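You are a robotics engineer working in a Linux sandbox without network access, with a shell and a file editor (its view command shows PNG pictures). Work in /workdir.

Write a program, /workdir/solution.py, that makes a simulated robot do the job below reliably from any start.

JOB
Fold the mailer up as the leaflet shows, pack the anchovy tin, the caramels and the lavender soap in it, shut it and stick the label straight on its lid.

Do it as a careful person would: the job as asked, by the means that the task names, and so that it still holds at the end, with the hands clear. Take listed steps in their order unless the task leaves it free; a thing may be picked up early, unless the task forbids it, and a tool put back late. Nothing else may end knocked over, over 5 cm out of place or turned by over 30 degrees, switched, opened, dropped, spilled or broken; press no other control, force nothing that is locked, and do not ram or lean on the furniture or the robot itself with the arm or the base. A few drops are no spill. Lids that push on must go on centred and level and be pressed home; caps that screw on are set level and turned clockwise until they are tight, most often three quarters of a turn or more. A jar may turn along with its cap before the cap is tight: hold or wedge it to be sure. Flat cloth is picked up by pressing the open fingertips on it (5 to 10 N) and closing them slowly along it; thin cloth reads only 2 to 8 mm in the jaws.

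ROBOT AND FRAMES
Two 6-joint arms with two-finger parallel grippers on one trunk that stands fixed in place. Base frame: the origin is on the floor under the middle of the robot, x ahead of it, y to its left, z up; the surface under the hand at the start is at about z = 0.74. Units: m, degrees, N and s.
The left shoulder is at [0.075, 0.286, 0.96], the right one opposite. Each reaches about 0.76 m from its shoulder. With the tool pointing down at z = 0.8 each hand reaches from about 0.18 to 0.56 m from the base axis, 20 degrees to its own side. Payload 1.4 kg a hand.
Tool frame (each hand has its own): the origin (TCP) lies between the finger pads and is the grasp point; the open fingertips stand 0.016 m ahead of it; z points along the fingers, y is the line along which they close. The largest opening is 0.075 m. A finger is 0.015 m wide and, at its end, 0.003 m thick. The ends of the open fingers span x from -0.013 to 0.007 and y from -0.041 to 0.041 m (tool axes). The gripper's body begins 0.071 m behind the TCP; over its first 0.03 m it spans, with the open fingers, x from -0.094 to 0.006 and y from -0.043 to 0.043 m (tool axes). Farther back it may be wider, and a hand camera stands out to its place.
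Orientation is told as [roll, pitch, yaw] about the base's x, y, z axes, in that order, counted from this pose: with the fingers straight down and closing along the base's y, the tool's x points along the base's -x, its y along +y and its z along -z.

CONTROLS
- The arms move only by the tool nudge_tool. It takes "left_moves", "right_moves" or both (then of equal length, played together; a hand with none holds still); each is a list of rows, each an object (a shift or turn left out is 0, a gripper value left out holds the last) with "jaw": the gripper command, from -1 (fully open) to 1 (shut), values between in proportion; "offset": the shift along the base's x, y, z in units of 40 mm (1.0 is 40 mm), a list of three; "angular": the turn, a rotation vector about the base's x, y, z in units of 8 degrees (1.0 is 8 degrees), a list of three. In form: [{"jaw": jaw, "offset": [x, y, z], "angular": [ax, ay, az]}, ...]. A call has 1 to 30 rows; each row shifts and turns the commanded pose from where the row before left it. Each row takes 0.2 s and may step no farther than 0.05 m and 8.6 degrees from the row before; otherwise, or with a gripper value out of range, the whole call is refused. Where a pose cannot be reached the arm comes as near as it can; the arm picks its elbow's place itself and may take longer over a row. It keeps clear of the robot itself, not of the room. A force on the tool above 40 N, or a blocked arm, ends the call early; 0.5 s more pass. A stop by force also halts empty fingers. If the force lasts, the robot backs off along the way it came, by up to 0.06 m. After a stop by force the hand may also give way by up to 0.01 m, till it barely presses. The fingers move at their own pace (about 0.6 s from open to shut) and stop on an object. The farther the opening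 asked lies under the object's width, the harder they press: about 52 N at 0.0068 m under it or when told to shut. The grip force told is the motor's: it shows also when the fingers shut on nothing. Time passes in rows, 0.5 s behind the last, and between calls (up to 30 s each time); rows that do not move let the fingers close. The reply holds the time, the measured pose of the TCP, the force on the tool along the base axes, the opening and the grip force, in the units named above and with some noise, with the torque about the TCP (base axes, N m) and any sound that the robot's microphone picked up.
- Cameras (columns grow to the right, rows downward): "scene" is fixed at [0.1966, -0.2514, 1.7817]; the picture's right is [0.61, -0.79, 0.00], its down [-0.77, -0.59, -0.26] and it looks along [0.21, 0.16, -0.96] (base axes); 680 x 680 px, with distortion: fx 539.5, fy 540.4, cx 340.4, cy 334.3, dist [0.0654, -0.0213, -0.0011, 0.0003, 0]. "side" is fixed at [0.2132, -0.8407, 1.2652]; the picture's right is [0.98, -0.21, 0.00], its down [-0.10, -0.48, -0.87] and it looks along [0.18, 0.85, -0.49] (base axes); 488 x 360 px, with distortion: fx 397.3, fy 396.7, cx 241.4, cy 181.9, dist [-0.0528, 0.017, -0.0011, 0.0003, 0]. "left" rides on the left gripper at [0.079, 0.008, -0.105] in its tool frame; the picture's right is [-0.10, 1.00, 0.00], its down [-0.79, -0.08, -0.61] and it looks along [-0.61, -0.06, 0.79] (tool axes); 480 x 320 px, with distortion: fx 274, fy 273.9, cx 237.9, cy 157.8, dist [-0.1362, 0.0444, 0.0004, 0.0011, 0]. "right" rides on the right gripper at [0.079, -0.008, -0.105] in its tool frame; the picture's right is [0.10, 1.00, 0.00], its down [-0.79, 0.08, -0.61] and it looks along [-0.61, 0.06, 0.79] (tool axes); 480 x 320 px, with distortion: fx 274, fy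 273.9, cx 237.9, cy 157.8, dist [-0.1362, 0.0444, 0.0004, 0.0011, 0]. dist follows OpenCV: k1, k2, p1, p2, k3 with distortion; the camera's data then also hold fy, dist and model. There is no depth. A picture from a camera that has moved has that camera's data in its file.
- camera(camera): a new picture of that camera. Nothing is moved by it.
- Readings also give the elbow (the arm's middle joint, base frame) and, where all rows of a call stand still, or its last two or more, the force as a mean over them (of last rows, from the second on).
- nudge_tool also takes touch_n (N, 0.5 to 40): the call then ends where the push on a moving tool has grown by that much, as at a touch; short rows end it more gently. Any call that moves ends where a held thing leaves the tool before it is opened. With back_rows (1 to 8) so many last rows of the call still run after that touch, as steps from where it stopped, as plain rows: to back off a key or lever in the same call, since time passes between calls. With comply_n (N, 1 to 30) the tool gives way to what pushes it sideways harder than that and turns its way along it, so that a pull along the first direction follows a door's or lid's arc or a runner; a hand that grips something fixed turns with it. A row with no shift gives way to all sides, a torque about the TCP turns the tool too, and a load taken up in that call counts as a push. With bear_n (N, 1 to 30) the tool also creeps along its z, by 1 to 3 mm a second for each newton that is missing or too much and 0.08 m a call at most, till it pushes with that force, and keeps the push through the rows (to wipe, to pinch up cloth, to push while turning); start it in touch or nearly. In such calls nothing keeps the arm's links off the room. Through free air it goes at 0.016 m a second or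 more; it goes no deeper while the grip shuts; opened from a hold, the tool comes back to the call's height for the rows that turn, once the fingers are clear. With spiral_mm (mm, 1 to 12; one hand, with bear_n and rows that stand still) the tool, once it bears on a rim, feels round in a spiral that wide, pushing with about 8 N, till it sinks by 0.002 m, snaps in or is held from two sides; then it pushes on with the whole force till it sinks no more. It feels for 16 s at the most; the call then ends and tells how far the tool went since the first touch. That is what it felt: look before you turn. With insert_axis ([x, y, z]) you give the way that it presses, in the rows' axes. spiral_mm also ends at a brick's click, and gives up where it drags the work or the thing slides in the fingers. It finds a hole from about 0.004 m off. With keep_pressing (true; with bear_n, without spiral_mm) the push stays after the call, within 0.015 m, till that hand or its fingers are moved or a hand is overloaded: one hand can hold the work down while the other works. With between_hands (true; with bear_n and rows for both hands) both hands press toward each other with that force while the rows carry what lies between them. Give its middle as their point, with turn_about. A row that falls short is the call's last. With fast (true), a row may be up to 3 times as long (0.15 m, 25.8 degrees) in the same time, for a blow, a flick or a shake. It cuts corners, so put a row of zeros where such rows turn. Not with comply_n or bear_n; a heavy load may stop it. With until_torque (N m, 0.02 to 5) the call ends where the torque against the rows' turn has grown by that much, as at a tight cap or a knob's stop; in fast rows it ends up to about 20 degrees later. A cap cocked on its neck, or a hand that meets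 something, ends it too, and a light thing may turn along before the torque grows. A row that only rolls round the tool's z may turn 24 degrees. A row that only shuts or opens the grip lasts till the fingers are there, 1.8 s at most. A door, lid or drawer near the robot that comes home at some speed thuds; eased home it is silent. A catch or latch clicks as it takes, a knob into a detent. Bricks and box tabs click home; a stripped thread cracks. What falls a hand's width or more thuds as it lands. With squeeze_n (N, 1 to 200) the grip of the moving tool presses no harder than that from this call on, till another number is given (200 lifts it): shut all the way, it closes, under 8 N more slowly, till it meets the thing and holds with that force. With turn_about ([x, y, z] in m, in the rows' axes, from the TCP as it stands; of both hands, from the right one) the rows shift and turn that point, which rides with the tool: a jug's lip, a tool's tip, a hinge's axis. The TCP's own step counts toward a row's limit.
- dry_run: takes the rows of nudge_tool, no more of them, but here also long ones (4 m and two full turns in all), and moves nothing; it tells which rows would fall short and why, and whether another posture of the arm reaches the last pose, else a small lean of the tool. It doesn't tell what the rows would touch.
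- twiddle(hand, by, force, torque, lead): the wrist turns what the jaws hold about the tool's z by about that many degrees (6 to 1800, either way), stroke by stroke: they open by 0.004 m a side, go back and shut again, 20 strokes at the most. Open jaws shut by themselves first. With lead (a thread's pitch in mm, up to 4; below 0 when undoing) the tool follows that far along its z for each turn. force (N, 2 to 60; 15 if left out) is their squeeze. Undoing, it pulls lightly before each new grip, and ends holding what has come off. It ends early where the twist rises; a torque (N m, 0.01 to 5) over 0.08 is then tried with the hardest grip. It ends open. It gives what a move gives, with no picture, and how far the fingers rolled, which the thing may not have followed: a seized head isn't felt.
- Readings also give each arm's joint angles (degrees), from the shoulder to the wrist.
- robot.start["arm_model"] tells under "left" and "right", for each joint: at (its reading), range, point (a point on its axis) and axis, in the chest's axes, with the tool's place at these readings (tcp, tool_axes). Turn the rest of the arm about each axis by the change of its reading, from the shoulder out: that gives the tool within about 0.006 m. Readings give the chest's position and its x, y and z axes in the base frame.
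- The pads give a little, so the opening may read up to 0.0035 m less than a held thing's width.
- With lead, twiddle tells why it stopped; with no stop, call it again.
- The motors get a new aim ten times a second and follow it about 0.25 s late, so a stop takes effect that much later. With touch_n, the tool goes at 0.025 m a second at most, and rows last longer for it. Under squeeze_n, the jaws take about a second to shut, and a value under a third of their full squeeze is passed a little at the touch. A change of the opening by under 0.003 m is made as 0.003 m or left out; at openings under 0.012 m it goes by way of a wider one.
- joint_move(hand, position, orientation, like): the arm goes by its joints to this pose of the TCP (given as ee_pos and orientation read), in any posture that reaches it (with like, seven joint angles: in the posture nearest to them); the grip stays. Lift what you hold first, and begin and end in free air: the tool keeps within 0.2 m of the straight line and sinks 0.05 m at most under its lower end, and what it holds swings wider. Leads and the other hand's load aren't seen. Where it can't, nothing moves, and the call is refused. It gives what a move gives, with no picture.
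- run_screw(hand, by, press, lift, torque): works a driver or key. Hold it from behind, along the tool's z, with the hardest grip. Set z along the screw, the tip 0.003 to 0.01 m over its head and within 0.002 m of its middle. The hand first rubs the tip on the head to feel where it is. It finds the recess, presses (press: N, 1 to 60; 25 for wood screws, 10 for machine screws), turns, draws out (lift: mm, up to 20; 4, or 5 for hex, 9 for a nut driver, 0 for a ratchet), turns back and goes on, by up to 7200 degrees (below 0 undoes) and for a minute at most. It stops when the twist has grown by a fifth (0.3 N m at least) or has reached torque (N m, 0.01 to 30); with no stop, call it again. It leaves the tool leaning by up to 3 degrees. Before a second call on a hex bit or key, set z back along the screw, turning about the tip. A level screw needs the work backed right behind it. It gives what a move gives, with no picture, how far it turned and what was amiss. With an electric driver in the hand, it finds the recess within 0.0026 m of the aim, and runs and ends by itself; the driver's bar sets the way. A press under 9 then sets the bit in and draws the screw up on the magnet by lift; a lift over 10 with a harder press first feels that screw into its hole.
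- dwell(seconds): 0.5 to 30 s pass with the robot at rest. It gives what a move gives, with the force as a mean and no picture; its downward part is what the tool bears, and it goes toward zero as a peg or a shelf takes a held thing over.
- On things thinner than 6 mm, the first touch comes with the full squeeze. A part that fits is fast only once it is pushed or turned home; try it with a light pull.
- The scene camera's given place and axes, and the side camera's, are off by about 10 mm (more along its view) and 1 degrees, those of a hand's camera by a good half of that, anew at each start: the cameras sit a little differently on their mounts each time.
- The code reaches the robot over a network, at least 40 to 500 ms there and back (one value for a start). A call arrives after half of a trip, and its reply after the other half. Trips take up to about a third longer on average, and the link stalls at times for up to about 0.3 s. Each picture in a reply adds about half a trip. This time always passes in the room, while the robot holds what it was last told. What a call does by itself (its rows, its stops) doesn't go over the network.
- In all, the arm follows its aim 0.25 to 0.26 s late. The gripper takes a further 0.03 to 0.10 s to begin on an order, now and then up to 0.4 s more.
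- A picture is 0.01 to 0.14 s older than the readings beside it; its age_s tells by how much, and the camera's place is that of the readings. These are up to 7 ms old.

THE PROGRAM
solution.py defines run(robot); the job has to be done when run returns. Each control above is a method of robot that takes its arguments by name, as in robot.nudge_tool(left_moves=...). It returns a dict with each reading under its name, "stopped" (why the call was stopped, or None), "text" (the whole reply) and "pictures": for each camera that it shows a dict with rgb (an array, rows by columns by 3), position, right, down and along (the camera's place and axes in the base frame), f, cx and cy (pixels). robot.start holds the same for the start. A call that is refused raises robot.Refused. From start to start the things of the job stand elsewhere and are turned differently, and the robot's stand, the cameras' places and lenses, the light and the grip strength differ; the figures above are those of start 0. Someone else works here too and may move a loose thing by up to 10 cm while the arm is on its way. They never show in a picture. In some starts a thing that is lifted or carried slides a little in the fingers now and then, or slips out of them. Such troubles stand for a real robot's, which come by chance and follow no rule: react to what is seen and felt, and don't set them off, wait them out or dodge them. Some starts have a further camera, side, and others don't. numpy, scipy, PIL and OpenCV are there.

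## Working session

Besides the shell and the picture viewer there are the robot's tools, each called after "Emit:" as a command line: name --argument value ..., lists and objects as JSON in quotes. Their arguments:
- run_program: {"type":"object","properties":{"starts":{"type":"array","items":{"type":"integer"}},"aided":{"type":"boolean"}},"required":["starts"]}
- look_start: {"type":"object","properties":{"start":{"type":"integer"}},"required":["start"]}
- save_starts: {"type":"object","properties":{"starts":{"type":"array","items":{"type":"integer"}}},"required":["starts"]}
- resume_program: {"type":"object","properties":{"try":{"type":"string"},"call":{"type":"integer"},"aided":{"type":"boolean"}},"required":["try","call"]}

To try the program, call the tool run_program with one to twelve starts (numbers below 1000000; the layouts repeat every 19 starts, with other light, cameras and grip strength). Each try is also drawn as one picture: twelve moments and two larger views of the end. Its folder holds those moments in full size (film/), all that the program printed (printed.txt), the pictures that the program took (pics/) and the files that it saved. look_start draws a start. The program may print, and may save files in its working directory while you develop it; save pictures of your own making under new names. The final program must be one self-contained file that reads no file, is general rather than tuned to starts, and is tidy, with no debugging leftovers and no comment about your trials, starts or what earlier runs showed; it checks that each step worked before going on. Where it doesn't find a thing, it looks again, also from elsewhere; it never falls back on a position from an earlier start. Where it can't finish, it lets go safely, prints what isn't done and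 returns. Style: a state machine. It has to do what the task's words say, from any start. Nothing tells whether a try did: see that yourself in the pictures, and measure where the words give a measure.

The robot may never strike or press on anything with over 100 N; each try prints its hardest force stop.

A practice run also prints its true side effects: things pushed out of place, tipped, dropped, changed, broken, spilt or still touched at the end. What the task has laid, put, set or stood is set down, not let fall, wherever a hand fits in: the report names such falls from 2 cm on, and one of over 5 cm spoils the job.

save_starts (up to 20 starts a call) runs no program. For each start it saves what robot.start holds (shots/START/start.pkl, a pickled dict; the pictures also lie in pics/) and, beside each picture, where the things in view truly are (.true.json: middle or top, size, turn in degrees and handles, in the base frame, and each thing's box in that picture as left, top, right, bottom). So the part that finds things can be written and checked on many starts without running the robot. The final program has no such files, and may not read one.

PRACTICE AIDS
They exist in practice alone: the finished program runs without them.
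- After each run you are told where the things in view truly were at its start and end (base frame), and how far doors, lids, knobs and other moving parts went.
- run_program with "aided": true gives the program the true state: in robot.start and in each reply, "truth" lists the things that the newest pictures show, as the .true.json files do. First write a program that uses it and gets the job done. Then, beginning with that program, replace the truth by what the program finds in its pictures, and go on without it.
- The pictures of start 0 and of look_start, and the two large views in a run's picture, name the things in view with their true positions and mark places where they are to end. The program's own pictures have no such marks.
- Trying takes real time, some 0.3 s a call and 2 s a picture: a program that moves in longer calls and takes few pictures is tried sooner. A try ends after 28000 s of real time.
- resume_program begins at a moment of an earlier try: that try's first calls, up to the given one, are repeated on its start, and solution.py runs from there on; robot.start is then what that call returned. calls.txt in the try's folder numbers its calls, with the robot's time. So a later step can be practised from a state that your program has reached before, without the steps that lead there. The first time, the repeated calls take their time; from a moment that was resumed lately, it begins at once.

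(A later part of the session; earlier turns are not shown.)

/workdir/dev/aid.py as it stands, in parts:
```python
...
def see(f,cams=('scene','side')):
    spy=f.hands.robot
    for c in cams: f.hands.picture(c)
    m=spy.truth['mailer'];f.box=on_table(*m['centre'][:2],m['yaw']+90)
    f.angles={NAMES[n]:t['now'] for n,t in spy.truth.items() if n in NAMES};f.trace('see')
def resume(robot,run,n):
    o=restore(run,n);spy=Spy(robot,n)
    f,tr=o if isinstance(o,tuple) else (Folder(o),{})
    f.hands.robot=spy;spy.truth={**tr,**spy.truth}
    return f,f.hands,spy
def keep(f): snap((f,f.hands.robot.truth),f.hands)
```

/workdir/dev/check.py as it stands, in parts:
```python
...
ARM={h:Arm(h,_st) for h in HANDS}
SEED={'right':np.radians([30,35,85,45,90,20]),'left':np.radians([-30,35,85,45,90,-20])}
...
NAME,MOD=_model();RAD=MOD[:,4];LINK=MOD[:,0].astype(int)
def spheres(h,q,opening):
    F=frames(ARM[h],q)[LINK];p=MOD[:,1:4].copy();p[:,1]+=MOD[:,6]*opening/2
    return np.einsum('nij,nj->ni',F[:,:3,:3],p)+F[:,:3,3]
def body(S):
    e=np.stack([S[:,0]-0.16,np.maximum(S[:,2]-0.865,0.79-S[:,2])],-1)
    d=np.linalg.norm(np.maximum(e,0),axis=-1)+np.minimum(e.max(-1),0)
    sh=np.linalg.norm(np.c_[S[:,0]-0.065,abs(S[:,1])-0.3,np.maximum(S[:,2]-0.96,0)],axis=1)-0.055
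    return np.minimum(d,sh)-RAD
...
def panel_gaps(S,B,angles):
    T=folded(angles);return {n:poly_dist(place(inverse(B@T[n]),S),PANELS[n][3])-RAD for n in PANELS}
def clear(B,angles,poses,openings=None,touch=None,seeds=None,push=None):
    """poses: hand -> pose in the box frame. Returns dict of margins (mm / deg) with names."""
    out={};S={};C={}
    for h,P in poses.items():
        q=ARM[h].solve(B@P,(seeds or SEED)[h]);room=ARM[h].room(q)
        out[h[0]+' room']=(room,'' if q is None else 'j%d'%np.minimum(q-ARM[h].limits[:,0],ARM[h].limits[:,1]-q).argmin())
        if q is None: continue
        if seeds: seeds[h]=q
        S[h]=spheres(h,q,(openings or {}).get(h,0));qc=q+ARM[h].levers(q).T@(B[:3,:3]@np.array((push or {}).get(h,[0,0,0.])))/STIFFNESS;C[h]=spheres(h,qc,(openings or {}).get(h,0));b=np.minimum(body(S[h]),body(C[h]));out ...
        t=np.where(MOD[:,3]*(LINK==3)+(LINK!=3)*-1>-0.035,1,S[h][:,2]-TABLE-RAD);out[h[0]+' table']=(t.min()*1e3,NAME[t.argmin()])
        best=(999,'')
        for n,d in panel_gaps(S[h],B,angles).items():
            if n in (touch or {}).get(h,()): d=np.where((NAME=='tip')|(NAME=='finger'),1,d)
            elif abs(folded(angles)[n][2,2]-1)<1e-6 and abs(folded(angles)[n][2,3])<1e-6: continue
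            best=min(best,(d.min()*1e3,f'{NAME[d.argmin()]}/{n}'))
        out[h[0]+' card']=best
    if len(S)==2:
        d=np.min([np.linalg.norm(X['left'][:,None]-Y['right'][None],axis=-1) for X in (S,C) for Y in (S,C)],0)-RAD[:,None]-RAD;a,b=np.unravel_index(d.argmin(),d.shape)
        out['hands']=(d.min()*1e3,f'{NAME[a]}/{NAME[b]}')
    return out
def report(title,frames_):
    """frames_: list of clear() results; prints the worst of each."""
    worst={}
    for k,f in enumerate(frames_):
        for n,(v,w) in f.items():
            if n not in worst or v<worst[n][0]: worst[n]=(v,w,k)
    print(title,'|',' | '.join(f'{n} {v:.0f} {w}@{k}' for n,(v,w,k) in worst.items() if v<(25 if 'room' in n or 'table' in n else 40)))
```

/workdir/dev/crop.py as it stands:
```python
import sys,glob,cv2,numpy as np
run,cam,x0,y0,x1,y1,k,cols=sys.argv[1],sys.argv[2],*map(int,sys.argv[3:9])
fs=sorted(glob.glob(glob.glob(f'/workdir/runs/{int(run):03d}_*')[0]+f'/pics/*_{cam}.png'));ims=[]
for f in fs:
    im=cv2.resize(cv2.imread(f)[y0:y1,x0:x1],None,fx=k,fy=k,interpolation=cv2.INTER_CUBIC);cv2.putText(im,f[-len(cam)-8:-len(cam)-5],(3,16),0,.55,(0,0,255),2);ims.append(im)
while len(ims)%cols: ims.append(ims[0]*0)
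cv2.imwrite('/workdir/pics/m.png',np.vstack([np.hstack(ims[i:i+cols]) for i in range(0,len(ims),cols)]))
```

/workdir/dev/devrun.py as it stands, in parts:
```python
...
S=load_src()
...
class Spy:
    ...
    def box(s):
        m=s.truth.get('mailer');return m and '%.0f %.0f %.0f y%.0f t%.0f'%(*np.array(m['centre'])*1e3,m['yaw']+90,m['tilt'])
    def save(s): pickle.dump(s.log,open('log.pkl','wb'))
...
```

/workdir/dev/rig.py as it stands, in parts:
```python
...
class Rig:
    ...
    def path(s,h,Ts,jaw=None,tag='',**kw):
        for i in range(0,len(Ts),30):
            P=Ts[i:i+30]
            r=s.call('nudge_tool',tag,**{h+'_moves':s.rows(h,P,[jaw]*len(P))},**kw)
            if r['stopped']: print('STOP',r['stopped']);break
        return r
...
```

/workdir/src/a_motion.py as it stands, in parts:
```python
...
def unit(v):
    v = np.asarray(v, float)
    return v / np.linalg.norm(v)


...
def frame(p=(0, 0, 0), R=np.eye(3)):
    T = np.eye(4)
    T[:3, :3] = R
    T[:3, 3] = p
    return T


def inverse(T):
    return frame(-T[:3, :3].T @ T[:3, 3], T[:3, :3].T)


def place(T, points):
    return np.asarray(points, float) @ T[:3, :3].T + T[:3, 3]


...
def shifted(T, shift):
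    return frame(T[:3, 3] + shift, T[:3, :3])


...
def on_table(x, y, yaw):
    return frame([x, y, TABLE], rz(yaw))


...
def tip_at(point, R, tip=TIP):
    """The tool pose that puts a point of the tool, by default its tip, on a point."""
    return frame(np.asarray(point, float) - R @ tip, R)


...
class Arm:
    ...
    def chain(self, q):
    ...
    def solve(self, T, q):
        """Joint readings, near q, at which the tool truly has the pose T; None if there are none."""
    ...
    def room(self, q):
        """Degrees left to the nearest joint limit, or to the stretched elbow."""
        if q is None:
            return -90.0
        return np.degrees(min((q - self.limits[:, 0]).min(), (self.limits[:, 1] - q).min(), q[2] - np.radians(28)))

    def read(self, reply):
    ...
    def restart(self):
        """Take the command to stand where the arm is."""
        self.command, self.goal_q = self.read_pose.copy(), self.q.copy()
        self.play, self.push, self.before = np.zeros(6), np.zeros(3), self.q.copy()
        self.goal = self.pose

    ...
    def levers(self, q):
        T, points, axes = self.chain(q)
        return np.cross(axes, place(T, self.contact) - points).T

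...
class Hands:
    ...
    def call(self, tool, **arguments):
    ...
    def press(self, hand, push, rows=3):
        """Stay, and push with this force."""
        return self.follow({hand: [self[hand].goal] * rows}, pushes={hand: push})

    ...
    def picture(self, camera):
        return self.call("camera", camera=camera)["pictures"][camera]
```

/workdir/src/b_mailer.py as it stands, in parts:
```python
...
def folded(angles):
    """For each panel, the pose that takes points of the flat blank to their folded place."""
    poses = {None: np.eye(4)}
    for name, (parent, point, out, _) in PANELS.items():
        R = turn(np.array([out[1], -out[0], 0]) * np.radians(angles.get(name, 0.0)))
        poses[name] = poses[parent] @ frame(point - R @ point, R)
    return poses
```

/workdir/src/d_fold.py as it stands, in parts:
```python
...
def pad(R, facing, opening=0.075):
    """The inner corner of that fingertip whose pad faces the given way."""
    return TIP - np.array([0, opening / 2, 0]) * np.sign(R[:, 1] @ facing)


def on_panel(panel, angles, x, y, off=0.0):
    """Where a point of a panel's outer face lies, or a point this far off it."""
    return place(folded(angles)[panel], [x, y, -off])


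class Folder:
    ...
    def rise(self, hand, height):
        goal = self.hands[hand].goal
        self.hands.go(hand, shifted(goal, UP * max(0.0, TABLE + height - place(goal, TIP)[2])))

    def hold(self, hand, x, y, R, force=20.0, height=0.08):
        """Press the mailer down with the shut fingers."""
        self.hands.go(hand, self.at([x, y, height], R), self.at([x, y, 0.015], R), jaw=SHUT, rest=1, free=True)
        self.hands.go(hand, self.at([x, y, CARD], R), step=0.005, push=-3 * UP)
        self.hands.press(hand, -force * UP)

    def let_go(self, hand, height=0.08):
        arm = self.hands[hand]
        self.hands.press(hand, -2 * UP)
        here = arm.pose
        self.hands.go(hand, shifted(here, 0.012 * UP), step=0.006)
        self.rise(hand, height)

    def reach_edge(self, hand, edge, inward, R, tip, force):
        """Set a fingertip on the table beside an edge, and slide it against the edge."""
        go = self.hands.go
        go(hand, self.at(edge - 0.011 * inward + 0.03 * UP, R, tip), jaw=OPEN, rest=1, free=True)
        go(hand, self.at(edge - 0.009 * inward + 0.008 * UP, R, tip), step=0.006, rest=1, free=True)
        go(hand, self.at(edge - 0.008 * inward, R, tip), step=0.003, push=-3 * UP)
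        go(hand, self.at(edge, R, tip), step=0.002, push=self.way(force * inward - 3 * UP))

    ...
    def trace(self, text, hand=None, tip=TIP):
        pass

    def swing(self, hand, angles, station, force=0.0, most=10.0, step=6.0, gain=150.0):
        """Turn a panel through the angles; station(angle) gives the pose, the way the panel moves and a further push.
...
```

```bash
cd /workdir; head -22 runs/022_start5/printed.txt | cut -c1-150; ls runs/022_start5/pics; python3 dev/crop.py 22 side 60 40 460 340 1 3
```

```text
[76] see  | FW=7 | 364 -7 741 y-9 t0
[77] above r [-131.   -25.5    7.5] miss [-0.6  0.5  0.7] felt [ 0.1  0.4 -0.8] | FW=7 | 364 -7 741 y-9 t0
[78] down r [-131.5  -28.2    1.9] miss [ 1.9  3.2 -0.7] felt [ 1.2  0.8 -5.8] | FW=7 | 364 -7 741 y-9 t0
[79] in r [-116.5  -24.1    2. ] miss [-1.1 -0.9 -0.8] felt [ 3.9  0.2 -1.5] | FW=7 | 364 -7 741 y-9 t0
[81] swing 13 force 1.5 r [-115.1  -23.     7.2] miss [-1.5 -2.   0.3] felt [ 3.8 -0.4  1.2] | FW=11 | 364 -7 741 y-9 t0
[82] swing 19 force 1.5 r [-114.2  -23.3   12.5] miss [-0.8 -1.7  1.2] felt [ 3.9 -0.6  0.2] | FW=16 | 364 -7 741 y-9 t0
[83] swing 25 force 1.6 r [-112.6  -23.    17.5] miss [-0.2 -2.   2.1] felt [ 4.1 -0.6 -0.5] | FW=21 | 364 -7 741 y-9 t0
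[84] swing 31 force 1.9 r [-110.7  -23.2   21.6] miss [ 0.8 -1.8  3.6] felt [ 4.3 -0.6 -0.2] | FW=25 | 364 -7 741 y-9 t0
[85] swing 36 force 2.4 r [-109.2  -23.2   25.2] miss [ 3.1 -1.8  4.4] felt [ 4.9 -0.7 -0.6] | FW=28 | 364 -7 741 y-9 t0
[86] swing 42 force 3.2 r [-106.2  -23.1   30.4] miss [ 4.4 -1.9  3.2] felt [ 5.6 -0.3 -1.6] | FW=34 | 364 -7 741 y-9 t0
[87] swing 48 force 4.0 r [-102.4  -22.8   35.9] miss [ 5.5 -2.2  1.5] felt [ 6.4 -0.1 -3.4] | FW=40 | 364 -7 741 y-9 t0
[88] swing 54 force 4.8 r [-96.7 -22.8  41. ] miss [ 4.8 -2.2 -0.6] felt [ 6.8  0.4 -3.4] | FW=47 | 364 -7 741 y-9 t0
[89] swing 60 force 5.3 r [-91.9 -22.9  44.7] miss [ 5.3 -2.1 -1.9] felt [ 7.1  0.6 -3.5] | FW=52 | 364 -7 741 y-9 t0
[92] swing 69 force 5.9 r [-66.8 -22.7  55.1] miss [-11.6  -2.3  -9.7] felt [ 4.6  1.2 -2.3] | FW=80 | 364 -7 741 y-9 t0
[93] swing 77 force 3.7 r [-65.6 -22.   53.3] miss [-5.4 -3.  -5.6] felt [ 3.2  0.5 -3.1] | FW=82 | 364 -7 741 y-9 t0
[94] swing 86 force 2.7 r [-64.4 -21.9  52.9] miss [ 0.4 -3.1 -4. ] felt [ 3.1  0.2 -2.1] | FW=83 | 364 -7 741 y-9 t0
[95] swing 94 force 2.7 r [-56.8 -21.7  53.4] miss [-0.  -3.3 -4.2] felt [ 2.9  0.1 -1.8] | FW=91 | 364 -7 741 y-9 t0
[96] swing 103 force 2.8 r [-48.1 -22.1  52.6] miss [-1.7 -2.9 -4.2] felt [ 2.7  0.2 -2.2] | FW=101 | 364 -7 741 y-9 t0
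[97] swing 111 force 2.7 r [-40.2 -21.9  50.6] miss [-2.6 -3.1 -4.2] felt [ 2.2 -0.  -1.7] | FW=110 | 364 -7 741 y-9 t0
[98] swing 120 force 2.5 r [-35.  -21.7  48.5] miss [-1.3 -3.3 -5. ] felt [ 2.2 -0.1 -2.1] | FW=117 | 364 -7 741 y-9 t0
   [103] >> left hand out of reach, approached as far as the arm can: row 3 (row 3: the arm would meet the other arm; short by 0.004 m and 0.0 degrees
Traceback (most recent call last):
094_side.json
094_side.png
100_scene.json
100_scene.png
101_side.json
101_side.png
105_right.json
105_right.png
117_right.json
117_right.png
118_side.json
118_side.png
127_right.json
127_right.png
128_side.json
128_side.png
```

View /workdir/pics/m.png

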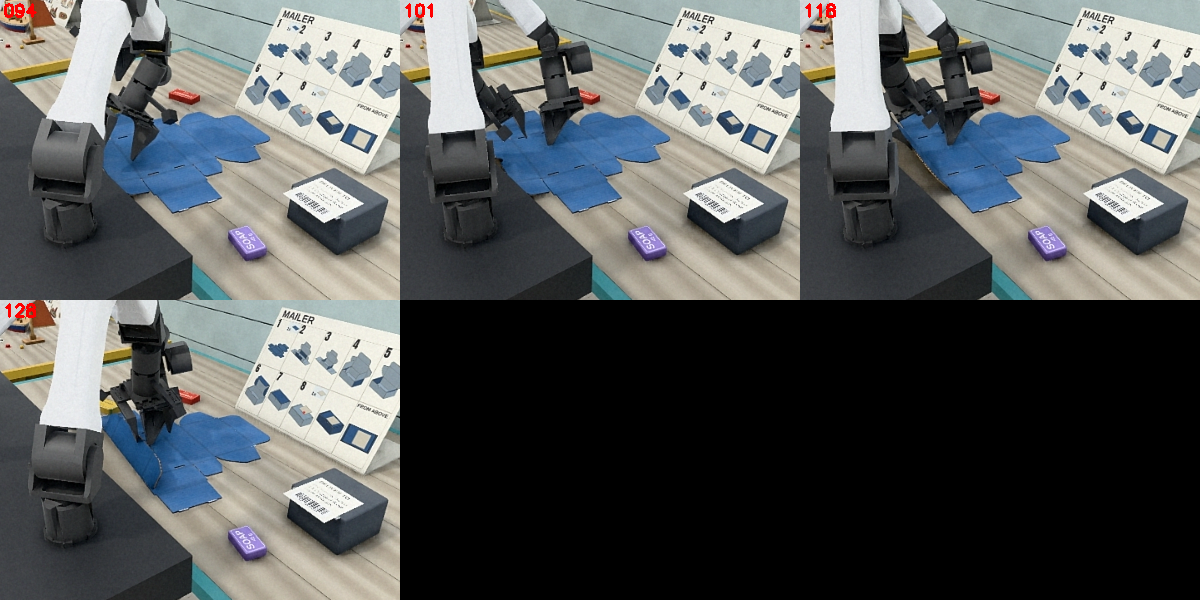

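```bash
cd /workdir; cat > dev/t3.py <<'EOF'
from check import *
import itertools
print(np.degrees(ARM['left'].limits).T)
def pinch(a,psi,roll,r=0.192,Y=0.122):
    T=folded({'back':a})['back'];p=np.radians(psi)
    z=np.array([-np.sin(p),-np.cos(p),0]);y=np.array([0,0,roll*1.0]);R=np.c_[np.cross(y,z),y,z]
    return T@tip_at([r,Y,CARD/2],R)
for (x0,y0,yaw),psi,roll in itertools.product(((0.36,0,0),(0.36,0,20),(0.36,0,40)),(10,25,40),(1,-1)):
    B=on_table(x0,y0,yaw);res=[]
    for a in (30,40,50,70,90,110,130,145):
        best=None
        for seed in (SEED['left'],np.radians([10,50,70,0,140,0]),np.radians([10,50,70,0,40,60]),np.radians([10,50,70,0,40,-60])):
            c=clear(B,{'back':a},{'left':pinch(a,psi,roll)},{'left':0.003},{'left':['left wing']},seeds={'left':seed})
            if best is None or c['l room'][0]>best['l room'][0]: best=c
        res.append('%3.0f%s/%3.0f'%(best['l room'][0],best['l room'][1].ljust(2),min(best.get('l table',[0])[0],best.get('l card',[0])[0],best.get('l robot',[0])[0])))
    print(yaw,psi,'%2d'%roll,'  '.join(res))
EOF
cd dev; python3 t3.py
```

```text
[[-148.  -88.    2.  -88.    2. -118.]
 [ 173.  118.  175.   88.  178.  118.]]
0 10  1 -16j3/-74  -17j3/  3   -0j3/ 16    9j4/ 36    8j4/ 36    8j4/ 36    7j4/ 16    6j4/ -4
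0 10 -1 -90  /  0  -90  /  0  -90  /  0    8j4/ 35    8j4/ 35    8j4/ 35    9j4/ -1   -9j3/-53
0 25  1 -90  /  0  -90  /  0  -10j3/ 34   23j4/ 34   23j4/ 34   23j4/ 34   22j4/ 34    7j3/-15
0 25 -1 -90  /  0  -90  /  0  -90  /  0   19j3/ 32   23j4/ 32   26j4/ 32    9j2/-24  -22j3/-87
0 40  1 -90  /  0  -90  /  0  -90  /  0   18j3/ 33   26j5/ 33   25j5/ 33   15j2/  4   -4j3/-56
0 40 -1 -90  /  0  -90  /  0  -90  /  0   12j3/ 30   39j4/ 30   36j2/ 30    7j2/-18  -21j3/-75
20 10  1 -55j5/-10  -61j5/  3  -55j5/ 16  -44j5/ 36  -33j5/  4  -22j5/-34  -42j3/-69  -58j3/-87
20 10 -1   4j4/ 11    6j4/ 21    8j4/ 30   14j4/ 35   20j2/ 14    3j2/-56  -54j3/-69  -84j3/-77
20 25  1   7j5/  8    2j5/ 27   -3j5/ 34   -8j5/ 34  -10j5/ 34   -8j5/-37  -31j3/-83  -64j3/-81
20 25 -1   2j3/ 31   14j4/ 32   17j4/ 32   24j4/ 32   30j2/ 32    8j2/-17   -8j2/-70  -68j3/-81
20 40  1  -7j3/ 28   10j3/ 33    8j5/ 33    1j5/ 33   -3j5/ 33   -6j5/ -4   -7j3/-73  -66j3/-76
20 40 -1 -90  /  0   -4j3/ 30   18j3/ 30   36j4/ 30   41j2/ 30   18j2/ 30    0j2/-48  -13j3/-83
40 10  1 -28j3/-41  -27j3/-64  -36j5/-60  -54j5/-68  -54j3/-78  -72j3/-81  -80j3/-78  -81j3/-78
40 10 -1   3j3/ 11    7j3/  4    9j3/ 15    8j3/-35   -4j2/-85  -34j3/-75  -60j1/-70  -52j1/-82
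40 25  1 -51j5/  8  -51j5/ 27  -50j5/ 29  -47j5/-35  -43j5/-86  -43j3/-82  -64j3/-80  -63j3/-78
40 25 -1  11j4/ 31   16j4/ 32   22j4/ 32   21j2/ 32    8j2/-14   -1j2/-48   -1j2/-73   -9j3/-50
40 40  1  -7j5/ 28  -15j5/ 33  -22j5/ 33  -31j5/ 33  -37j5/ -7  -40j5/-49  -42j5/-77  -40j5/-67
40 40 -1  18j4/ 30   22j4/ 30   28j4/ 30   36j2/ 30   22j2/ 30   14j2/  7   14j2/-33   19j2/-53
```

```bash
cd /workdir; cat > dev/t4.py <<'EOF'
from check import *
import itertools
def margins(B,P,h,angs,push):
    q=ARM[h].solve(B@P,SEED[h]);room=ARM[h].room(q)
    if room<3: return None
    qc=q+ARM[h].levers(q).T@np.array(push)/STIFFNESS;room=min(room,ARM[h].room(qc)+5)
    S_=spheres(h,q,0);card=(1,'')
    for ang in angs:
        for k,d in panel_gaps(S_,B,ang).items():
            if abs(folded(ang)[k][2,2]-1)>1e-6: card=min(card,(d.min(),k+'/'+NAME[d.argmin()]))
    far=(NAME!='tip')
    return room,card[0]*1e3,card[1],(S_[:,2]-TABLE-RAD)[far].min()*1e3,min(body(S_).min(),body(spheres(h,qc,0)).min())*1e3
for x0,y0,yaw in ((0.37,0,0),(0.37,0,20),(0.40,0,0)):
  B=on_table(x0,y0,yaw)
  for X,Y in ((-0.03,-0.07),(-0.04,-0.085),(-0.02,-0.15)):
    best=[]
    for w,ah,le in itertools.product(range(-60,151,30),range(0,51,10),range(20,61,10)):
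        m=margins(B,tip_at([X,Y,CARD],aim(w,ah,le)),'right',[{'back':a} for a in (125,135,145)],[0,0,-15.])
        if m: best.append((min(m[0]/1.5,m[1],m[3],m[4]/2),w,ah,le,m))
    best.sort(reverse=True)
    for b in best[:2]: print(x0,yaw,X,Y,b[1:4],'room %.0f card %.1f %s table %.0f robot %.0f'%b[4])
EOF
cd dev; time python3 t4.py
```

```text
0.37 0 -0.03 -0.07 (120, 40, 40) room 4 card -4.8 right wing/body table 14 robot -10
0.37 0 -0.03 -0.07 (-30, 30, 60) room 5 card -1.8 right wing/body table -5 robot 9
0.37 0 -0.04 -0.085 (0, 20, 60) room 28 card 0.7 right wing/finger table 10 robot 15
0.37 0 -0.04 -0.085 (0, 10, 60) room 33 card -0.1 right back ear/finger table 12 robot 26
0.37 0 -0.02 -0.15 (-30, 10, 30) room 42 card 27.9 right wing/finger table 22 robot 50
0.37 0 -0.02 -0.15 (30, 10, 40) room 41 card 22.1 right wing/finger table 22 robot 48
0.37 20 -0.03 -0.07 (120, 40, 50) room 10 card 1.9 right wing/body table 7 robot 13
0.37 20 -0.03 -0.07 (-30, 50, 50) room 9 card 3.1 right wing/body table -2 robot 40
0.37 20 -0.04 -0.085 (-30, 40, 50) room 34 card 8.1 right wing/body table 8 robot 39
0.37 20 -0.04 -0.085 (-30, 50, 40) room 16 card 6.2 right wing/body table 7 robot 22
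0.37 20 -0.02 -0.15 (-30, 20, 30) room 54 card 26.6 right wing/finger table 24 robot 95
0.37 20 -0.02 -0.15 (-30, 10, 30) room 57 card 27.9 right wing/finger table 22 robot 123
0.4 0 -0.03 -0.07 (150, 40, 20) room 12 card -3.3 tuck/j5 table 7 robot 3
0.4 0 -0.03 -0.07 (150, 30, 50) room 5 card -4.2 right wing/body table 13 robot -9
0.4 0 -0.04 -0.085 (150, 20, 60) room 9 card 4.5 right wing/body table 10 robot 7
0.4 0 -0.04 -0.085 (150, 40, 20) room 12 card 6.0 lid/body table 7 robot 2
0.4 0 -0.02 -0.15 (-30, 20, 30) room 39 card 26.6 right wing/finger table 24 robot 50
0.4 0 -0.02 -0.15 (-30, 10, 30) room 50 card 27.9 right wing/finger table 22 robot 78
real	0m25.738s
user	0m25.877s
sys	0m0.036s
```

```bash
cd /workdir; python3 - <<'EOF'
import re
s=open('src/d_fold.py').read()
s=s.replace('''        here = arm.pose
        self.hands.go(hand, shifted(here, 0.012 * UP), step=0.006)
        self.rise(hand, height)
''','''        here = arm.pose
        back = -here[:3, 2] / max(0.5, -here[2, 2])
        self.hands.go(hand, shifted(here, 0.012 * UP), step=0.006)
        self.hands.go(hand, shifted(here, 0.012 * UP + (height - 0.012) * back))
''')
open('src/d_fold.py','w').write(s)
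EOF
cat > dev/t5.py <<'EOF'
from check import *
B=on_table(0.377,-0.011,-7)
for ah in (5,15,25):
  R=aim(0,ah,-6);tip=pad(R,np.array([0,-1.,0]))
  for H in (tip_at([0.03,-0.02,CARD],aim(10,0,25)),tip_at([0.03,-0.02,CARD],aim(0,10,35))):
    report(f'{ah}',[clear(B,{'back':a},{'left':tip_at(on_panel('back',{'back':a},0.182,0.14),R,tip),'right':H},{'left':0.075},{'left':['left wing','lid'],'right':['floor']},push={'right':[0,0,-22.],'left':[0,-4,1.]}) for a in (0,10,20)])
EOF
cd dev; python3 t5.py
```

```text
5 | l room -90 @0 | r card 16 tip/back@2
5 | l room -90 @0 | r card 17 tip/back@2
15 | l room -0 j2@1 | l card 35 tip/tuck@2 | r card 16 tip/back@2
15 | l room -0 j2@1 | l card 35 tip/tuck@2 | r card 17 tip/back@2
25 | r card 16 tip/back@2
25 | r card 17 tip/back@2
```

```bash
cd /workdir; cat > solution.py <<'EOF'
import sys; sys.path.insert(0,'/workdir/dev')
from aid import *
def pry(f,hand,panel,crease,edge,inward,R,along,marks,force=0):
    hs=f.hands;arm=hs[hand];inward=np.array(inward,float);tip=pad(R,inward);arm.contact=tip
    def station(a):
        T=folded({crease:a})[panel]
        return tip_at(place(T,edge),R,tip),T[:3,2],T[:3,:3]@inward*along
    f.reach_edge(hand,np.array(edge),inward,R,tip,along);f.trace('edge',hand,tip)
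    f.swing(hand,marks,station,force,step=4,gain=0)
    hs.call('dwell',seconds=4);f.trace('held',hand,tip);hs.picture('side')
    hs.go(hand,shifted(arm.goal,f.way(-0.018*inward)),step=0.006);arm.contact=TIP
def run(robot):
    f,hs,spy=resume(robot,17,24)
    try:
        f.let_go('left');see(f)
        R=aim(90,5,10)
        hs.go('right',f.at([-0.135,-0.025,0.05],R,pad(R,np.array([1.,0,0]))),jaw=OPEN,rest=1,free=True)
        f.hold('left',0.01,0.02,aim(-10,0,-30),25)
        see(f)
        pry(f,'right','front','front',[-0.1208,-0.025,0],[1,0,0],R,8,[0,24],1.5)
        f.rise('right',0.05);f.let_go('left');see(f)
        R=aim(0,25,-6)
        hs.go('left',f.at([0.182,0.15,0.06],R,pad(R,np.array([0,-1.,0]))),jaw=OPEN,rest=1,free=True)
        f.hold('right',0.03,-0.02,aim(10,0,25),25)
        see(f)
        pry(f,'left','left wing','back',[0.185,0.14,0],[0,-1,0],R,4,[0,24],0.8)
        see(f);keep(f)
    finally: spy.save()
EOF
```

```text
(no output)
```

Emit:
resume_program --try "runs/017_start5" --call 24 --aided true

```text
start 5: the program ran to its end; ended at 116 s after 53 calls; force stops 0; side effects: gp box is still touched; picture: runs/023_start5/film.png
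truly, at the start (base frame, m): mailer middle [0.387, -0.059, 0.741], turned -102.0 degrees; anchovy tin middle [0.393, 0.273, 0.749], turned -74.0 degrees; mailer inside top [0.391, -0.06, 0.743], turned -102.0 degrees; caramels middle [0.613, 0.199, 0.749], turned 107.0 degrees; lavender soap middle [0.326, -0.37, 0.749], turned 77.0 degrees; label middle [0.448, -0.416, 0.815], turned -95.0 degrees; mailer left front ear middle [0.326, 0.078, 0.741], turned to -0.0 degrees (shut 90.0, open 0.0); mailer front wall middle [0.299, -0.04, 0.741], turned to 0.0 degrees (shut 90.0, open 0.0); mailer left outer wall middle [0.415, 0.068, 0.741], turned to -0.0 degrees (shut 90.0, open 0.0); mailer right front ear middle [0.274, -0.159, 0.741], turned to -0.0 degrees (shut 90.0, open 0.0); mailer left wall top middle [0.422, 0.102, 0.741], turned to 0.0 degrees (shut 90.0, open 0.0); mailer right outer wall middle [0.359, -0.186, 0.741], turned to -0.0 degrees (shut 90.0, open 0.0); mailer right wall top middle [0.352, -0.22, 0.741], turned to 0.0 degrees (shut 90.0, open 0.0); mailer left inner wall middle [0.429, 0.135, 0.741], turned to 0.0 degrees (shut 90.0, open 0.0); mailer right inner wall middle [0.345, -0.254, 0.741], turned to 0.0 degrees (shut 90.0, open 0.0); mailer right back ear middle [0.448, -0.197, 0.741], turned to 0.0 degrees (shut 90.0, open 0.0)
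truly, at the end (base frame, m): mailer middle [0.378, -0.011, 0.741], turned -97.0 degrees; anchovy tin middle [0.393, 0.273, 0.749], turned -74.0 degrees; mailer inside top [0.382, -0.011, 0.743], turned -97.0 degrees; caramels middle [0.613, 0.199, 0.749], turned 107.0 degrees; lavender soap middle [0.326, -0.37, 0.749], turned 77.0 degrees; label middle [0.448, -0.416, 0.815], turned -95.0 degrees; mailer left lid wing middle [0.57, 0.077, 0.742], turned to 0.4 degrees (shut 90.0, open 0.0); mailer back wall middle [0.468, -0.022, 0.742], turned to 0.0 degrees (shut 90.0, open 0.0); mailer left back ear middle [0.481, 0.099, 0.742], turned to 0.0 degrees (shut 90.0, open 0.0); mailer right outer wall middle [0.362, -0.14, 0.742], turned to 0.0 degrees (shut 90.0, open 0.0); mailer right back ear middle [0.452, -0.142, 0.742], turned to 0.0 degrees (shut 90.0, open 0.0); mailer front wall middle [0.288, 0.0, 0.742], turned to 0.0 degrees (shut 90.0, open 0.0); mailer lid middle [0.556, -0.033, 0.742], turned to -0.1 degrees (shut 90.0, open 0.0); mailer right wall top middle [0.358, -0.174, 0.742], turned to -0.0 degrees (shut 90.0, open 0.0); mailer right front ear middle [0.275, -0.12, 0.742], turned to 0.0 degrees (shut 90.0, open 0.0); mailer left outer wall middle [0.394, 0.118, 0.742], turned to 0.0 degrees (shut 90.0, open 0.0)
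truly, parts that move: mailer left front ear turns from 90 (shut) to 0 (open) degrees: -0 at the start, -0 to -0 on the way, 0 at the end; mailer front wall turns from 90 (shut) to 0 (open) degrees: 0 at the start, 0 to 12.4 on the way, 0 at the end; mailer left outer wall turns from 90 (shut) to 0 (open) degrees: -0 at the start, -0 to -0 on the way, 0 at the end; mailer right front ear turns from 90 (shut) to 0 (open) degrees: -0 at the start, -0 to -0 on the way, 0 at the end; mailer left wall top turns from 90 (shut) to 0 (open) degrees: 0 at the start, 0 to 0 on the way, -0 at the end; mailer right outer wall turns from 90 (shut) to 0 (open) degrees: -0 at the start, -0 to -0 on the way, 0 at the end; mailer right wall top turns from 90 (shut) to 0 (open) degrees: 0 at the start, 0 to 0 on the way, -0 at the end; mailer left inner wall turns from 90 (shut) to 0 (open) degrees: 0 at the start, 0 to 0 on the way, -0 at the end
[29] see  |  | 377 -11 741 y-7 t0
[35] see  |  | 377 -11 741 y-7 t0
[39] edge r [-117.4  -25.3    1.3] miss [-3.4  0.3 -1.3] felt [ 7.4  0.3 -3.4] |  | 377 -11 741 y-7 t0
[40] swing 3 force 1.5 r [-116.9  -24.6    2. ] miss [-3.8 -0.4  1.7] felt [ 7.4 -0.   2.6] |  | 377 -11 741 y-7 t0
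[41] swing 7 force 1.5 r [-116.7  -24.6    4. ] miss [-3.8 -0.4  3.4] felt [ 7.4 -0.2  3.3] | FW=2 | 377 -11 741 y-7 t0
[42] swing 10 force 1.5 r [-116.6  -24.8    6.8] miss [-3.5 -0.2  4.2] felt [ 7.3 -0.4  3.7] | FW=4 | 377 -11 741 y-7 t0
[43] swing 14 force 1.5 r [-116.5  -24.8    7.7] miss [-2.8 -0.2  7. ] felt [ 7.4 -0.6  5. ] | FW=5 | 377 -11 741 y-7 t0
[44] swing 17 force 1.5 r [-116.   -25.    10.2] miss [-2.5  0.   8.1] felt [ 7.3 -0.8  5.6] | FW=8 | 377 -11 741 y-7 t0
[45] swing 21 force 1.5 r [-115.8  -24.8   12.7] miss [-1.6 -0.2  9.1] felt [ 7.4 -0.7  5.5] | FW=10 | 377 -11 741 y-7 t0
[46] swing 24 force 1.5 r [-115.4  -24.9   14.7] miss [-0.7 -0.1 10.5] felt [ 7.4 -0.9  6.3] | FW=12 | 377 -11 741 y-7 t0
[47] held r [-114.8  -25.1   15.5] miss [-1.2  0.1  9.7] felt [ 7.3 -0.8  5.5] | FW=12 | 378 -11 741 y-7 t0
[55] see  |  | 378 -11 741 y-7 t0
[61] see  |  | 378 -11 741 y-7 t0
[65] edge l [182.7 144.6   2. ] miss [ 2.3 -4.6 -2. ] felt [ 1.  -4.7 -4.3] |  | 378 -11 741 y-7 t0
[66] swing 3 force 0.8 l [184.4 136.9   6.2] miss [0.5 3.1 1.4] felt [ 0.7 -3.8  0.1] | LLW=2 | 378 -11 741 y-7 t0
[67] swing 7 force 0.8 l [184.3 136.7  12.3] miss [-0.1  3.3  2.7] felt [ 0.4 -3.7  0.5] | BW=1 LLW=6 | 378 -11 741 y-7 t0
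[68] swing 10 force 0.8 l [183.9 136.3  18.9] miss [-0.7  3.7  3.6] felt [ 0.1 -3.6  0.9] | BW=3 LLW=8 L=1 | 378 -11 741 y-7 t0
[69] swing 14 force 0.8 l [181.4 128.3  30. ] miss [ 0.3 11.7 -0.1] felt [ 0.3 -2.6  0.1] |  | 378 -11 741 y-7 t0
[70] swing 17 force 0.8 l [179.5 118.1  39.3] miss [ 0.3 21.9 -2.1] felt [ 0.3 -1.3 -0.3] |  | 378 -11 741 y-7 t0
[71] swing 21 force 0.8 l [179.7 117.4  47. ] miss [-2.2 22.6 -2.6] felt [-0.3 -1.1  0.2] |  | 378 -11 741 y-7 t0
[72] swing 24 force 0.8 l [178.3 117.4  53.1] miss [-3.6 22.6 -1.7] felt [-0.9 -1.   0.8] |  | 378 -11 741 y-7 t0
[73] held l [177.8 117.3  53.2] miss [-3.1 22.7 -1.9] felt [-0.9 -1.   0.8] |  | 378 -11 741 y-7 t0
[77] see  |  | 378 -11 741 y-7 t0
--- snapshot at call 77
```

```bash
cd /workdir; cat > src/d_fold.py <<'EOF'


# ---------------------------------------------------------------- folding

AHEAD, LEFT = np.array([1.0, 0.0, 0.0]), np.array([0.0, 1.0, 0.0])
SPINE = np.array([0.007, 0.0, 0.016])  # the end of the fingers' straight edge


def pad(R, facing, opening=0.075):
    """The inner corner of that fingertip whose pad faces the given way."""
    return TIP - np.array([0, opening / 2, 0]) * np.sign(R[:, 1] @ facing)


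def on_panel(panel, angles, x, y, off=0.0):
    """Where a point of a panel's outer face lies, or a point this far off it."""
    return place(folded(angles)[panel], [x, y, -off])


def behind_edge(T, edge, R, tip, depth):
    """The tool pose in which a finger lies against an edge of the panel T and reaches behind it."""
    along = R[:, 2] - max(0.0, R[:, 2] @ T[:3, 2]) * T[:3, 2]
    return tip_at(place(T, edge) + depth * unit(along), R, tip)


class Folder:
    """The moves that fold the mailer; all places are in the mailer's frame."""

    def __init__(self, hands):
        self.hands = hands
        self.box = np.eye(4)
        self.angles = {}

    def at(self, point, R, tip=TIP):
        return self.box @ tip_at(point, R, tip)

    def way(self, vector):
        return self.box[:3, :3] @ np.asarray(vector, float)

    def rise(self, hand, height):
        goal = self.hands[hand].goal
        self.hands.go(hand, shifted(goal, UP * max(0.0, TABLE + height - place(goal, TIP)[2])))

    def travel(self, hand, pose, height, jaw=None):
        """To a pose, by way of a height over the table."""
        self.rise(hand, height)
        above = shifted(pose, UP * max(0.0, TABLE + height - place(pose, TIP)[2]))
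        self.hands.go(hand, above, pose, jaw=jaw, rest=1, free=True)

    def park(self, hand, height=0.12):
        s = SIDE[hand]
        self.travel(hand, tip_at([0.33, s * 0.25, TABLE + height], aim(0, 5, 0)), height)

    def hold(self, hand, x, y, R, force=20.0, height=0.08):
        """Press the mailer down with the shut fingers."""
        self.travel(hand, self.at([x, y, 0.015], R), height, SHUT)
        self.bear(hand, x, y, R, force)

    def bear(self, hand, x, y, R, force):
        self.hands.go(hand, self.at([x, y, CARD], R), step=0.005, push=-3 * UP)
        self.hands.press(hand, -force * UP)

    def let_go(self, hand, height=0.08):
        """Ease the push, and draw the fingers back along their length."""
        arm = self.hands[hand]
        self.hands.press(hand, -2 * UP)
        here = arm.pose
        back = -here[:3, 2] / max(0.5, -here[2, 2])
        self.hands.go(hand, shifted(here, 0.012 * UP), step=0.006)
        self.hands.go(hand, shifted(here, 0.012 * UP + (height - 0.012) * back))

    def reach_edge(self, hand, edge, inward, R, force, holder=None):
        """Set an open finger on the table beside a flat panel, and push its pad against the cut edge."""
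        arm, go = self.hands[hand], self.hands.go
        arm.contact = tip = pad(R, inward)
        go(hand, self.at(edge - 0.011 * inward + 0.008 * UP, R, tip), step=0.008, rest=1, free=True)
        go(hand, self.at(edge - 0.009 * inward, R, tip), step=0.003, push=-3 * UP)
        go(hand, self.at(edge, R, tip), step=0.003, push=self.way(4 * inward - 3 * UP))
        paths, pushes = {hand: [arm.goal] * 3}, {hand: self.way(force * inward - 3 * UP)}
        if holder:
            paths[holder] = [self.hands[holder].goal] * 3
            pushes[holder] = self.hands[holder].push - self.way(0.4 * force * inward)
        self.hands.follow(paths, pushes=pushes)
        self.trace("edge", hand, tip)

    def swing(self, hand, crease, goal, station, force=0.0, most=10.0, step=6.0, gain=150.0):
        """Turn a crease to an angle; station(angle) gives the pose, the way the panel moves and a further push.

        The push that the crease needs is found on the way, from how far the fingertip trails.
        """
        arm, start = self.hands[hand], self.angles.get(crease, 0.0)
        marks = np.linspace(start, goal, int(abs(goal - start) / step) + 2)
        for last, mark in zip(marks, marks[1:]):
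            poses, normals, pushes = zip(*[station(a) for a in np.linspace(last, mark, 3)[1:]])
            self.angles[crease] = mark
            self.hands.follow({hand: [self.box @ T for T in poses]},
                              pushes={hand: [self.way(p + force * n) for p, n in zip(pushes, normals)]})
            lag = (place(arm.goal, arm.contact) - place(arm.pose, arm.contact)) @ self.way(normals[-1])
            self.trace(f"swing {mark:.0f} force {force:.1f}", hand, arm.contact)
            force = np.clip(force + gain * lag, 0.0, most)
        return force

    def set_crease(self, hand, crease, station, force, seconds=8.0):
        """Hold a fold till it has set, and ease it back to where it will rest."""
        fold = self.angles[crease]
        self.hands.call("dwell", seconds=seconds)
        self.trace("held", hand, self.hands[hand].contact)
        rest = 0.62 * (fold - 5)
        angles = np.linspace(fold, rest - 4, int((fold - rest) / 6) + 2)[1:]
        poses, normals, _ = zip(*[station(a) for a in angles])
        self.angles[crease] = rest
        self.hands.follow({hand: [self.box @ T for T in poses]}, pushes={hand: [
            self.way(n) * force * max(0.0, (a - rest) / (fold - rest) - 0.3) for a, n in zip(angles, normals)]})
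        self.trace("eased", hand, self.hands[hand].contact)

    def leave(self, hand, away, distance=0.04):
        """Move off a panel, and back along the fingers."""
        arm = self.hands[hand]
        off = shifted(arm.goal, self.way(away))
        self.hands.go(hand, off, shifted(off, -distance * off[:3, 2]), step=0.015)
        arm.contact = TIP

    # ------------------------------------------------------------ front and back

    def crease_back(self, fold=80.0):
        """Hold the back wall down and lift all that lies before it; then tip the floor back onto the table."""
        edge = np.array([-0.1208, -0.025, 0.0])

        def station(a):
            T = inverse(folded({"back": a})["back"])
            R = aim(90, np.interp(a, [10, 40], [5, 15]), 10)
            return (behind_edge(T, edge, R, pad(R, AHEAD), np.interp(a, [20, 50], [0, 0.018])), T[:3, 2],
                    T[:3, 0] * np.interp(a, [20, 35, 60], [7, 3, 0]))

        self.travel("right", self.box @ shifted(station(0)[0], [-0.012, 0, 0.03]), 0.06, OPEN)
        self.hold("left", 0.092, 0.015, aim(-90, -10, -30), 22)
        self.look()
        self.lifted = True
        self.reach_edge("right", edge, AHEAD, station(0)[0][:3, :3], 7)
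        force = self.swing("right", "back", 20, station, 1.5, most=4, step=4, gain=80)
        force = self.swing("right", "back", fold, station, 1.0, most=3, step=6, gain=50)
        self.set_crease("right", "back", station, force, 6)
        self.leave("right", [-0.02, 0, 0])
        self.let_go("left", 0.10)
        rest = self.angles["back"]
        R = aim(-90, 0, -30)
        arc = [self.at(place(inverse(folded({"back": a})["back"]), [0.01, 0.02, CARD + 0.002]), R)
               for a in np.linspace(rest + 15, 0, 12)]
        self.hands.go("left", shifted(arc[0], 0.03 * UP))
        self.hands.follow({"left": arc})
        self.lifted = False
        self.bear("left", 0.01, 0.02, R, 25)

    def front_station(self, y, along):
        def station(a):
            T = folded({"front": a})["front"]
            R = aim(90, np.interp(a, [10, 40, 60, 110, 150], [5, 20, 20, 5, 0]), 15)
            return (behind_edge(T, [-0.1208, y, 0], R, pad(R, AHEAD), np.interp(a, [25, 65], [0, 0.014])), T[:3, 2],
                    T[:3, 0] * np.interp(a, [20, 40, 70], [along, along / 3, 0]))
        return station

    def raise_front(self, fold=100.0):
        """The left hand holds the floor."""
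        station = self.front_station(-0.025, 13.0)
        self.travel("right", self.box @ shifted(station(0)[0], [-0.012, 0, 0.03]), 0.06, OPEN)
        self.look()
        self.reach_edge("right", np.array([-0.1208, -0.025, 0.0]), AHEAD, station(0)[0][:3, :3], 13.0, "left")
        self.swing("right", "front", 20, station, 3.0, most=8, step=4, gain=200)
        self.hands.press("left", -20 * UP)
        force = self.swing("right", "front", fold, station, 2.5, most=5, step=8, gain=100)
        self.set_crease("right", "front", station, force, 5)
        self.leave("right", [-0.012, 0, 0])
        self.let_go("left")

    def overfold_front(self, fold):
        station = self.front_station(-0.045, 0.0)
        rest = self.angles["front"]
        self.hold("left", 0.0, 0.085, aim(-90, 0, -30), 18, 0.10)
        start = self.box @ shifted(station(rest)[0], [-0.012, 0, 0])
        self.travel("right", start, 0.09, OPEN)
        self.hands["right"].contact = pad(station(rest)[0][:3, :3], AHEAD)
        force = self.swing("right", "front", fold, station, 1.0, most=5, step=10, gain=100)
        self.set_crease("right", "front", station, force)
        self.leave("right", [-0.012, 0, 0])
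        self.let_go("left")

    def overfold_back(self, fold):
        """Push the back wall over by the left wing of the lid."""
        def station(a):
            T = folded({"back": a})["back"]
            R = aim(-10, np.interp(a, [45, 100, 145], [-10, 10, 15]), np.interp(a, [45, 145], [-50, -35]))
            return behind_edge(T, [0.185, 0.14, 0], R, SPINE, 0.028), T[:3, 2], np.zeros(3)

        rest = self.angles["back"]
        self.park("left")
        if fold < 110:
            self.hold("right", -0.02, -0.04, aim(90, 10, 25), 15, 0.10)
        else:
            self.hold("right", -0.01, -0.15, aim(-30, 10, 30), 20, 0.10)
        start = station(rest - 7)[0]
        self.travel("left", self.box @ shifted(start, -0.05 * start[:3, 2]), 0.12, SHUT)
        self.hands.go("left", self.box @ start, step=0.015, rest=1, free=True)
        self.trace("behind", "left", SPINE)
        self.hands["left"].contact = SPINE
        force = self.swing("left", "back", fold, station, 0.5, most=3, step=8, gain=60)
        self.set_crease("left", "back", station, force)
        self.leave("left", -0.012 * station(self.angles["back"])[1], 0.06)
        self.let_go("right")

    lifted = False

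    def look(self):
        pass

    def trace(self, text, hand=None, tip=TIP):
        pass
EOF
cat >> dev/aid.py <<'EOF'
def _look(self):
    keep_=dict(self.angles);see(self);self.angles={**keep_,**self.angles}
Folder.look=_look
EOF
cat > dev/dry.py <<'EOF'
"""Runs Folder moves offline and reports the least clearances, line by line of the source."""
from check import *
import inspect,copy
class Dry(Hands):
    def __init__(s,f=None):
        s.arms={h:copy.deepcopy(ARM[h]) for h in HANDS};s.log={};s.f=f;s.reply={};s.heard='';s.jaw={h:0.075 for h in HANDS};s.things=[]
        for h in HANDS:
            a=s.arms[h];a.q=a.solve(tip_at([0.33,SIDE[h]*0.25,TABLE+0.12],aim(0,5,0)),SEED[h]);a.read_pose=a.chain(a.q)[0];a.restart()
    def call(s,*a,**k): return {'stopped':None,'text':''}
    def send(s,*a,**k): pass
    def picture(s,c): pass
    def grip(s,hand,jaw,**k): s.jaw[hand]=s[hand].opening=(1-jaw)/2*0.075
    def follow(s,paths,jaws=None,rest=0,pushes=None,**k):
        st=[x for x in inspect.stack(0)[1:] if x.function not in ('go','press','<module>')]
        where='/'.join(f'{x.function}:{x.lineno}' if i==0 else x.function for i,x in enumerate(st[::-1]) if '/src/' in x.filename or True)
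        st=[x for x in st[::-1] if '/src/' in x.filename];where='/'.join(f'{x.function}:{x.lineno}' for x in st[:1])+''.join('/'+x.function for x in st[1:2])
        for h,j in (jaws or {}).items():
            if j is not None: s.grip(h,j)
        n=max(len(p) for p in paths.values());P={}
        for h,p in paths.items():
            u=(pushes or {}).get(h);u=np.zeros(3) if u is None else np.asarray(u,float);P[h]=u if u.ndim==2 else np.linspace(s[h].push,u,len(p)+1)[1:]
        for k in range(n):
            for h,p in paths.items():
                if k<len(p):
                    a=s[h];q=a.solve(p[k],a.goal_q);a.goal=p[k];a.push=P[h][k]
                    if q is not None and a.room(q)>-15: a.goal_q=a.q=q
                    else: s.note(where,h[0]+' room',-90,'')
            s.check(where,paths)
    def note(s,where,k,v,w):
        d=s.log.setdefault(where,{})
        if k not in d or v<d[k][0]: d[k]=(v,w)
    def check(s,where,moving):
        f=s.f;S={};C={};B=f.box@(inverse(folded(f.angles)['back']) if f.lifted else np.eye(4));F=folded(f.angles)
        for h in HANDS:
            a=s[h];q=a.q;qc=q+a.levers(q).T@a.push/STIFFNESS;S[h]=spheres(h,q,s.jaw[h]);C[h]=spheres(h,qc,s.jaw[h])
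            if h in moving:
                s.note(where,h[0]+' room',min(a.room(q),a.room(qc)+5),'j%d'%np.minimum(q-a.limits[:,0],a.limits[:,1]-q).argmin())
                b=np.minimum(body(S[h]),body(C[h]));s.note(where,h[0]+' robot',b.min()*1e3,NAME[b.argmin()])
                t=np.where((NAME=='tip')|(NAME=='finger'),1,S[h][:,2]-TABLE-RAD);s.note(where,h[0]+' table',t.min()*1e3,NAME[t.argmin()])
            for n,d in panel_gaps(S[h],B,f.angles).items():
                T=B@F[n]
                if abs(T[2,2]-1)<1e-6 and abs(T[2,3]-TABLE)<1e-6: continue
                for kind,m in (('card',NAME!='tip'),('tip',NAME=='tip')):
                    e=np.where(m,d,1);s.note(where,f'{h[0]} {kind}',e.min()*1e3,f'{NAME[e.argmin()]}/{n}')
        d=np.min([np.linalg.norm(X['left'][:,None]-Y['right'][None],axis=-1) for X in (S,C) for Y in (S,C)],0)-RAD[:,None]-RAD;a,b=np.unravel_index(d.argmin(),d.shape)
        s.note(where,'hands',d.min()*1e3,f'{NAME[a]}/{NAME[b]}')
    def report(s,lim=dict(room=12,robot=25,table=10,card=8,hands=30,tip=-99)):
        for w,d in s.log.items():
            t=[f'{k} {v:.0f} {n}' for k,(v,n) in d.items() if v<lim[k.split()[-1]]]
            if t: print(' ',w,'|',' | '.join(t))
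        s.log={}
def dry(x,y,yaw,angles=None):
    hs=Dry();f=hs.f=Folder(hs);f.box=on_table(x,y,yaw);f.angles=dict(angles or {});print('box',x,y,yaw);return f,hs
EOF
cat > dev/t6.py <<'EOF'
from dry import *
for pose in ((0.377,-0.011,-7),(0.35,0,10)):
    f,hs=dry(*pose)
    f.crease_back();f.raise_front();f.overfold_front(140);f.overfold_back(100);f.overfold_back(143);hs.report()
EOF
cd dev; time python3 t6.py
```

```text
box 0.377 -0.011 -7
  crease_back:135/hold | l room 7 j3
  crease_back:140/swing | hands -14 j4/finger
  crease_back:141/set_crease | hands -1 j4/finger
  crease_back:143/let_go | l room -9 j3
  crease_back:148 | hands 18 rail/finger
  crease_back:149 | l card -11 cam/left outer | hands 0 j4/finger
  crease_back:151/bear | hands 0 j4/finger
  raise_front:164/travel | hands -1 rail/finger
  raise_front:166/reach_edge | hands -35 wrist/finger
  raise_front:167/swing | hands -26 wrist/finger
  raise_front:168 | hands -16 wrist/finger
  raise_front:169/swing | hands -23 rail/finger
  raise_front:170/set_crease | hands -23 rail/finger
  raise_front:171/leave | hands -2 rail/finger
  raise_front:172/let_go | hands 14 rail/finger
  overfold_front:181/swing | l card 2 finger/left front ear | hands 22 body/finger
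  overfold_front:182/set_crease | hands 23 body/finger
  overfold_back:194/park | l room -90  | l card -3 finger/left wing
  overfold_back:200/travel | l room -90 
  overfold_back:201 | l room -90 
  overfold_back:204/swing | l room -90  | l card -3 finger/left wing
  overfold_back:205/set_crease | l room -90  | l card -4 finger/left wing
  overfold_back:206/leave | l room -90  | l card -3 finger/left wing
  overfold_back:207/let_go | l card -3 finger/left wing
box 0.35 0 10
  crease_back:134/travel | r robot 21 finger
  crease_back:138/reach_edge | r robot 22 finger
  crease_back:140/swing | hands -12 j4/finger
  crease_back:141/set_crease | hands -5 j4/finger
  crease_back:148 | hands 18 rail/finger
  crease_back:149 | l card -11 cam/left outer | hands 10 rail/tip
  crease_back:151/bear | hands 11 j4/finger
  raise_front:164/travel | r robot 23 finger | hands -1 rail/finger
  raise_front:166/reach_edge | r robot 23 finger | hands -36 wrist/finger
  raise_front:167/swing | hands -25 wrist/finger
  raise_front:168 | hands -12 wrist/finger
  raise_front:169/swing | hands -23 rail/finger
  raise_front:170/set_crease | hands -23 rail/finger
  raise_front:171/leave | hands -2 rail/finger
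  raise_front:172/let_go | hands 14 rail/finger
  overfold_front:181/swing | l card 2 finger/left front ear | hands 22 body/finger
  overfold_front:182/set_crease | hands 23 body/finger
  overfold_back:201 | l card 8 finger/left wing
  overfold_back:204/swing | l robot 3 cam | l card -4 finger/left wing
  overfold_back:205/set_crease | l robot 16 cam | l card -4 finger/left wing
real	0m10.419s
user	0m9.779s
sys	0m0.528s
```

```bash
cd /workdir; grep -n "dry_run" -B12 -A8 runs/016_start5/solution.py | head -60
```

```text
1-import sys,re; sys.path.insert(0,'/workdir/dev')
2-from devrun import *
3-from sol import *
4-def run(robot):
5-    spy=Spy(robot);hs=Hands(spy);out=[];rng=np.random.default_rng(0)
6-    home={h:tip_at([0.33,0.25*SIDE[h],0.9],aim(0)) for h in HANDS}
7-    def rows(h,poses):
8-        T=hs[h].command;r=[]
9-        for P in poses:
10-            s=gap(P,T);T=P;r.append({"offset":(s[:3]/0.04).tolist(),"angular":(np.degrees(s[3:])/8).tolist()})
11-        return r
12:    def dry(**p): return robot.dry_run(**{h+'_moves':rows(h,v) for h,v in p.items()})['text']
13-    def ok(h,P):
14-        q=hs[h].q;Q=[]
15-        for T in P:
16-            q=hs[h].solve(T,q)
17-            if hs[h].room(q)<5: return None
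18-            Q.append(q)
19-        return Q
20-    def rand(h): return aim(-SIDE[h]*rng.uniform(-70,150),rng.uniform(-15,45),-SIDE[h]*rng.uniform(-5,55))
```

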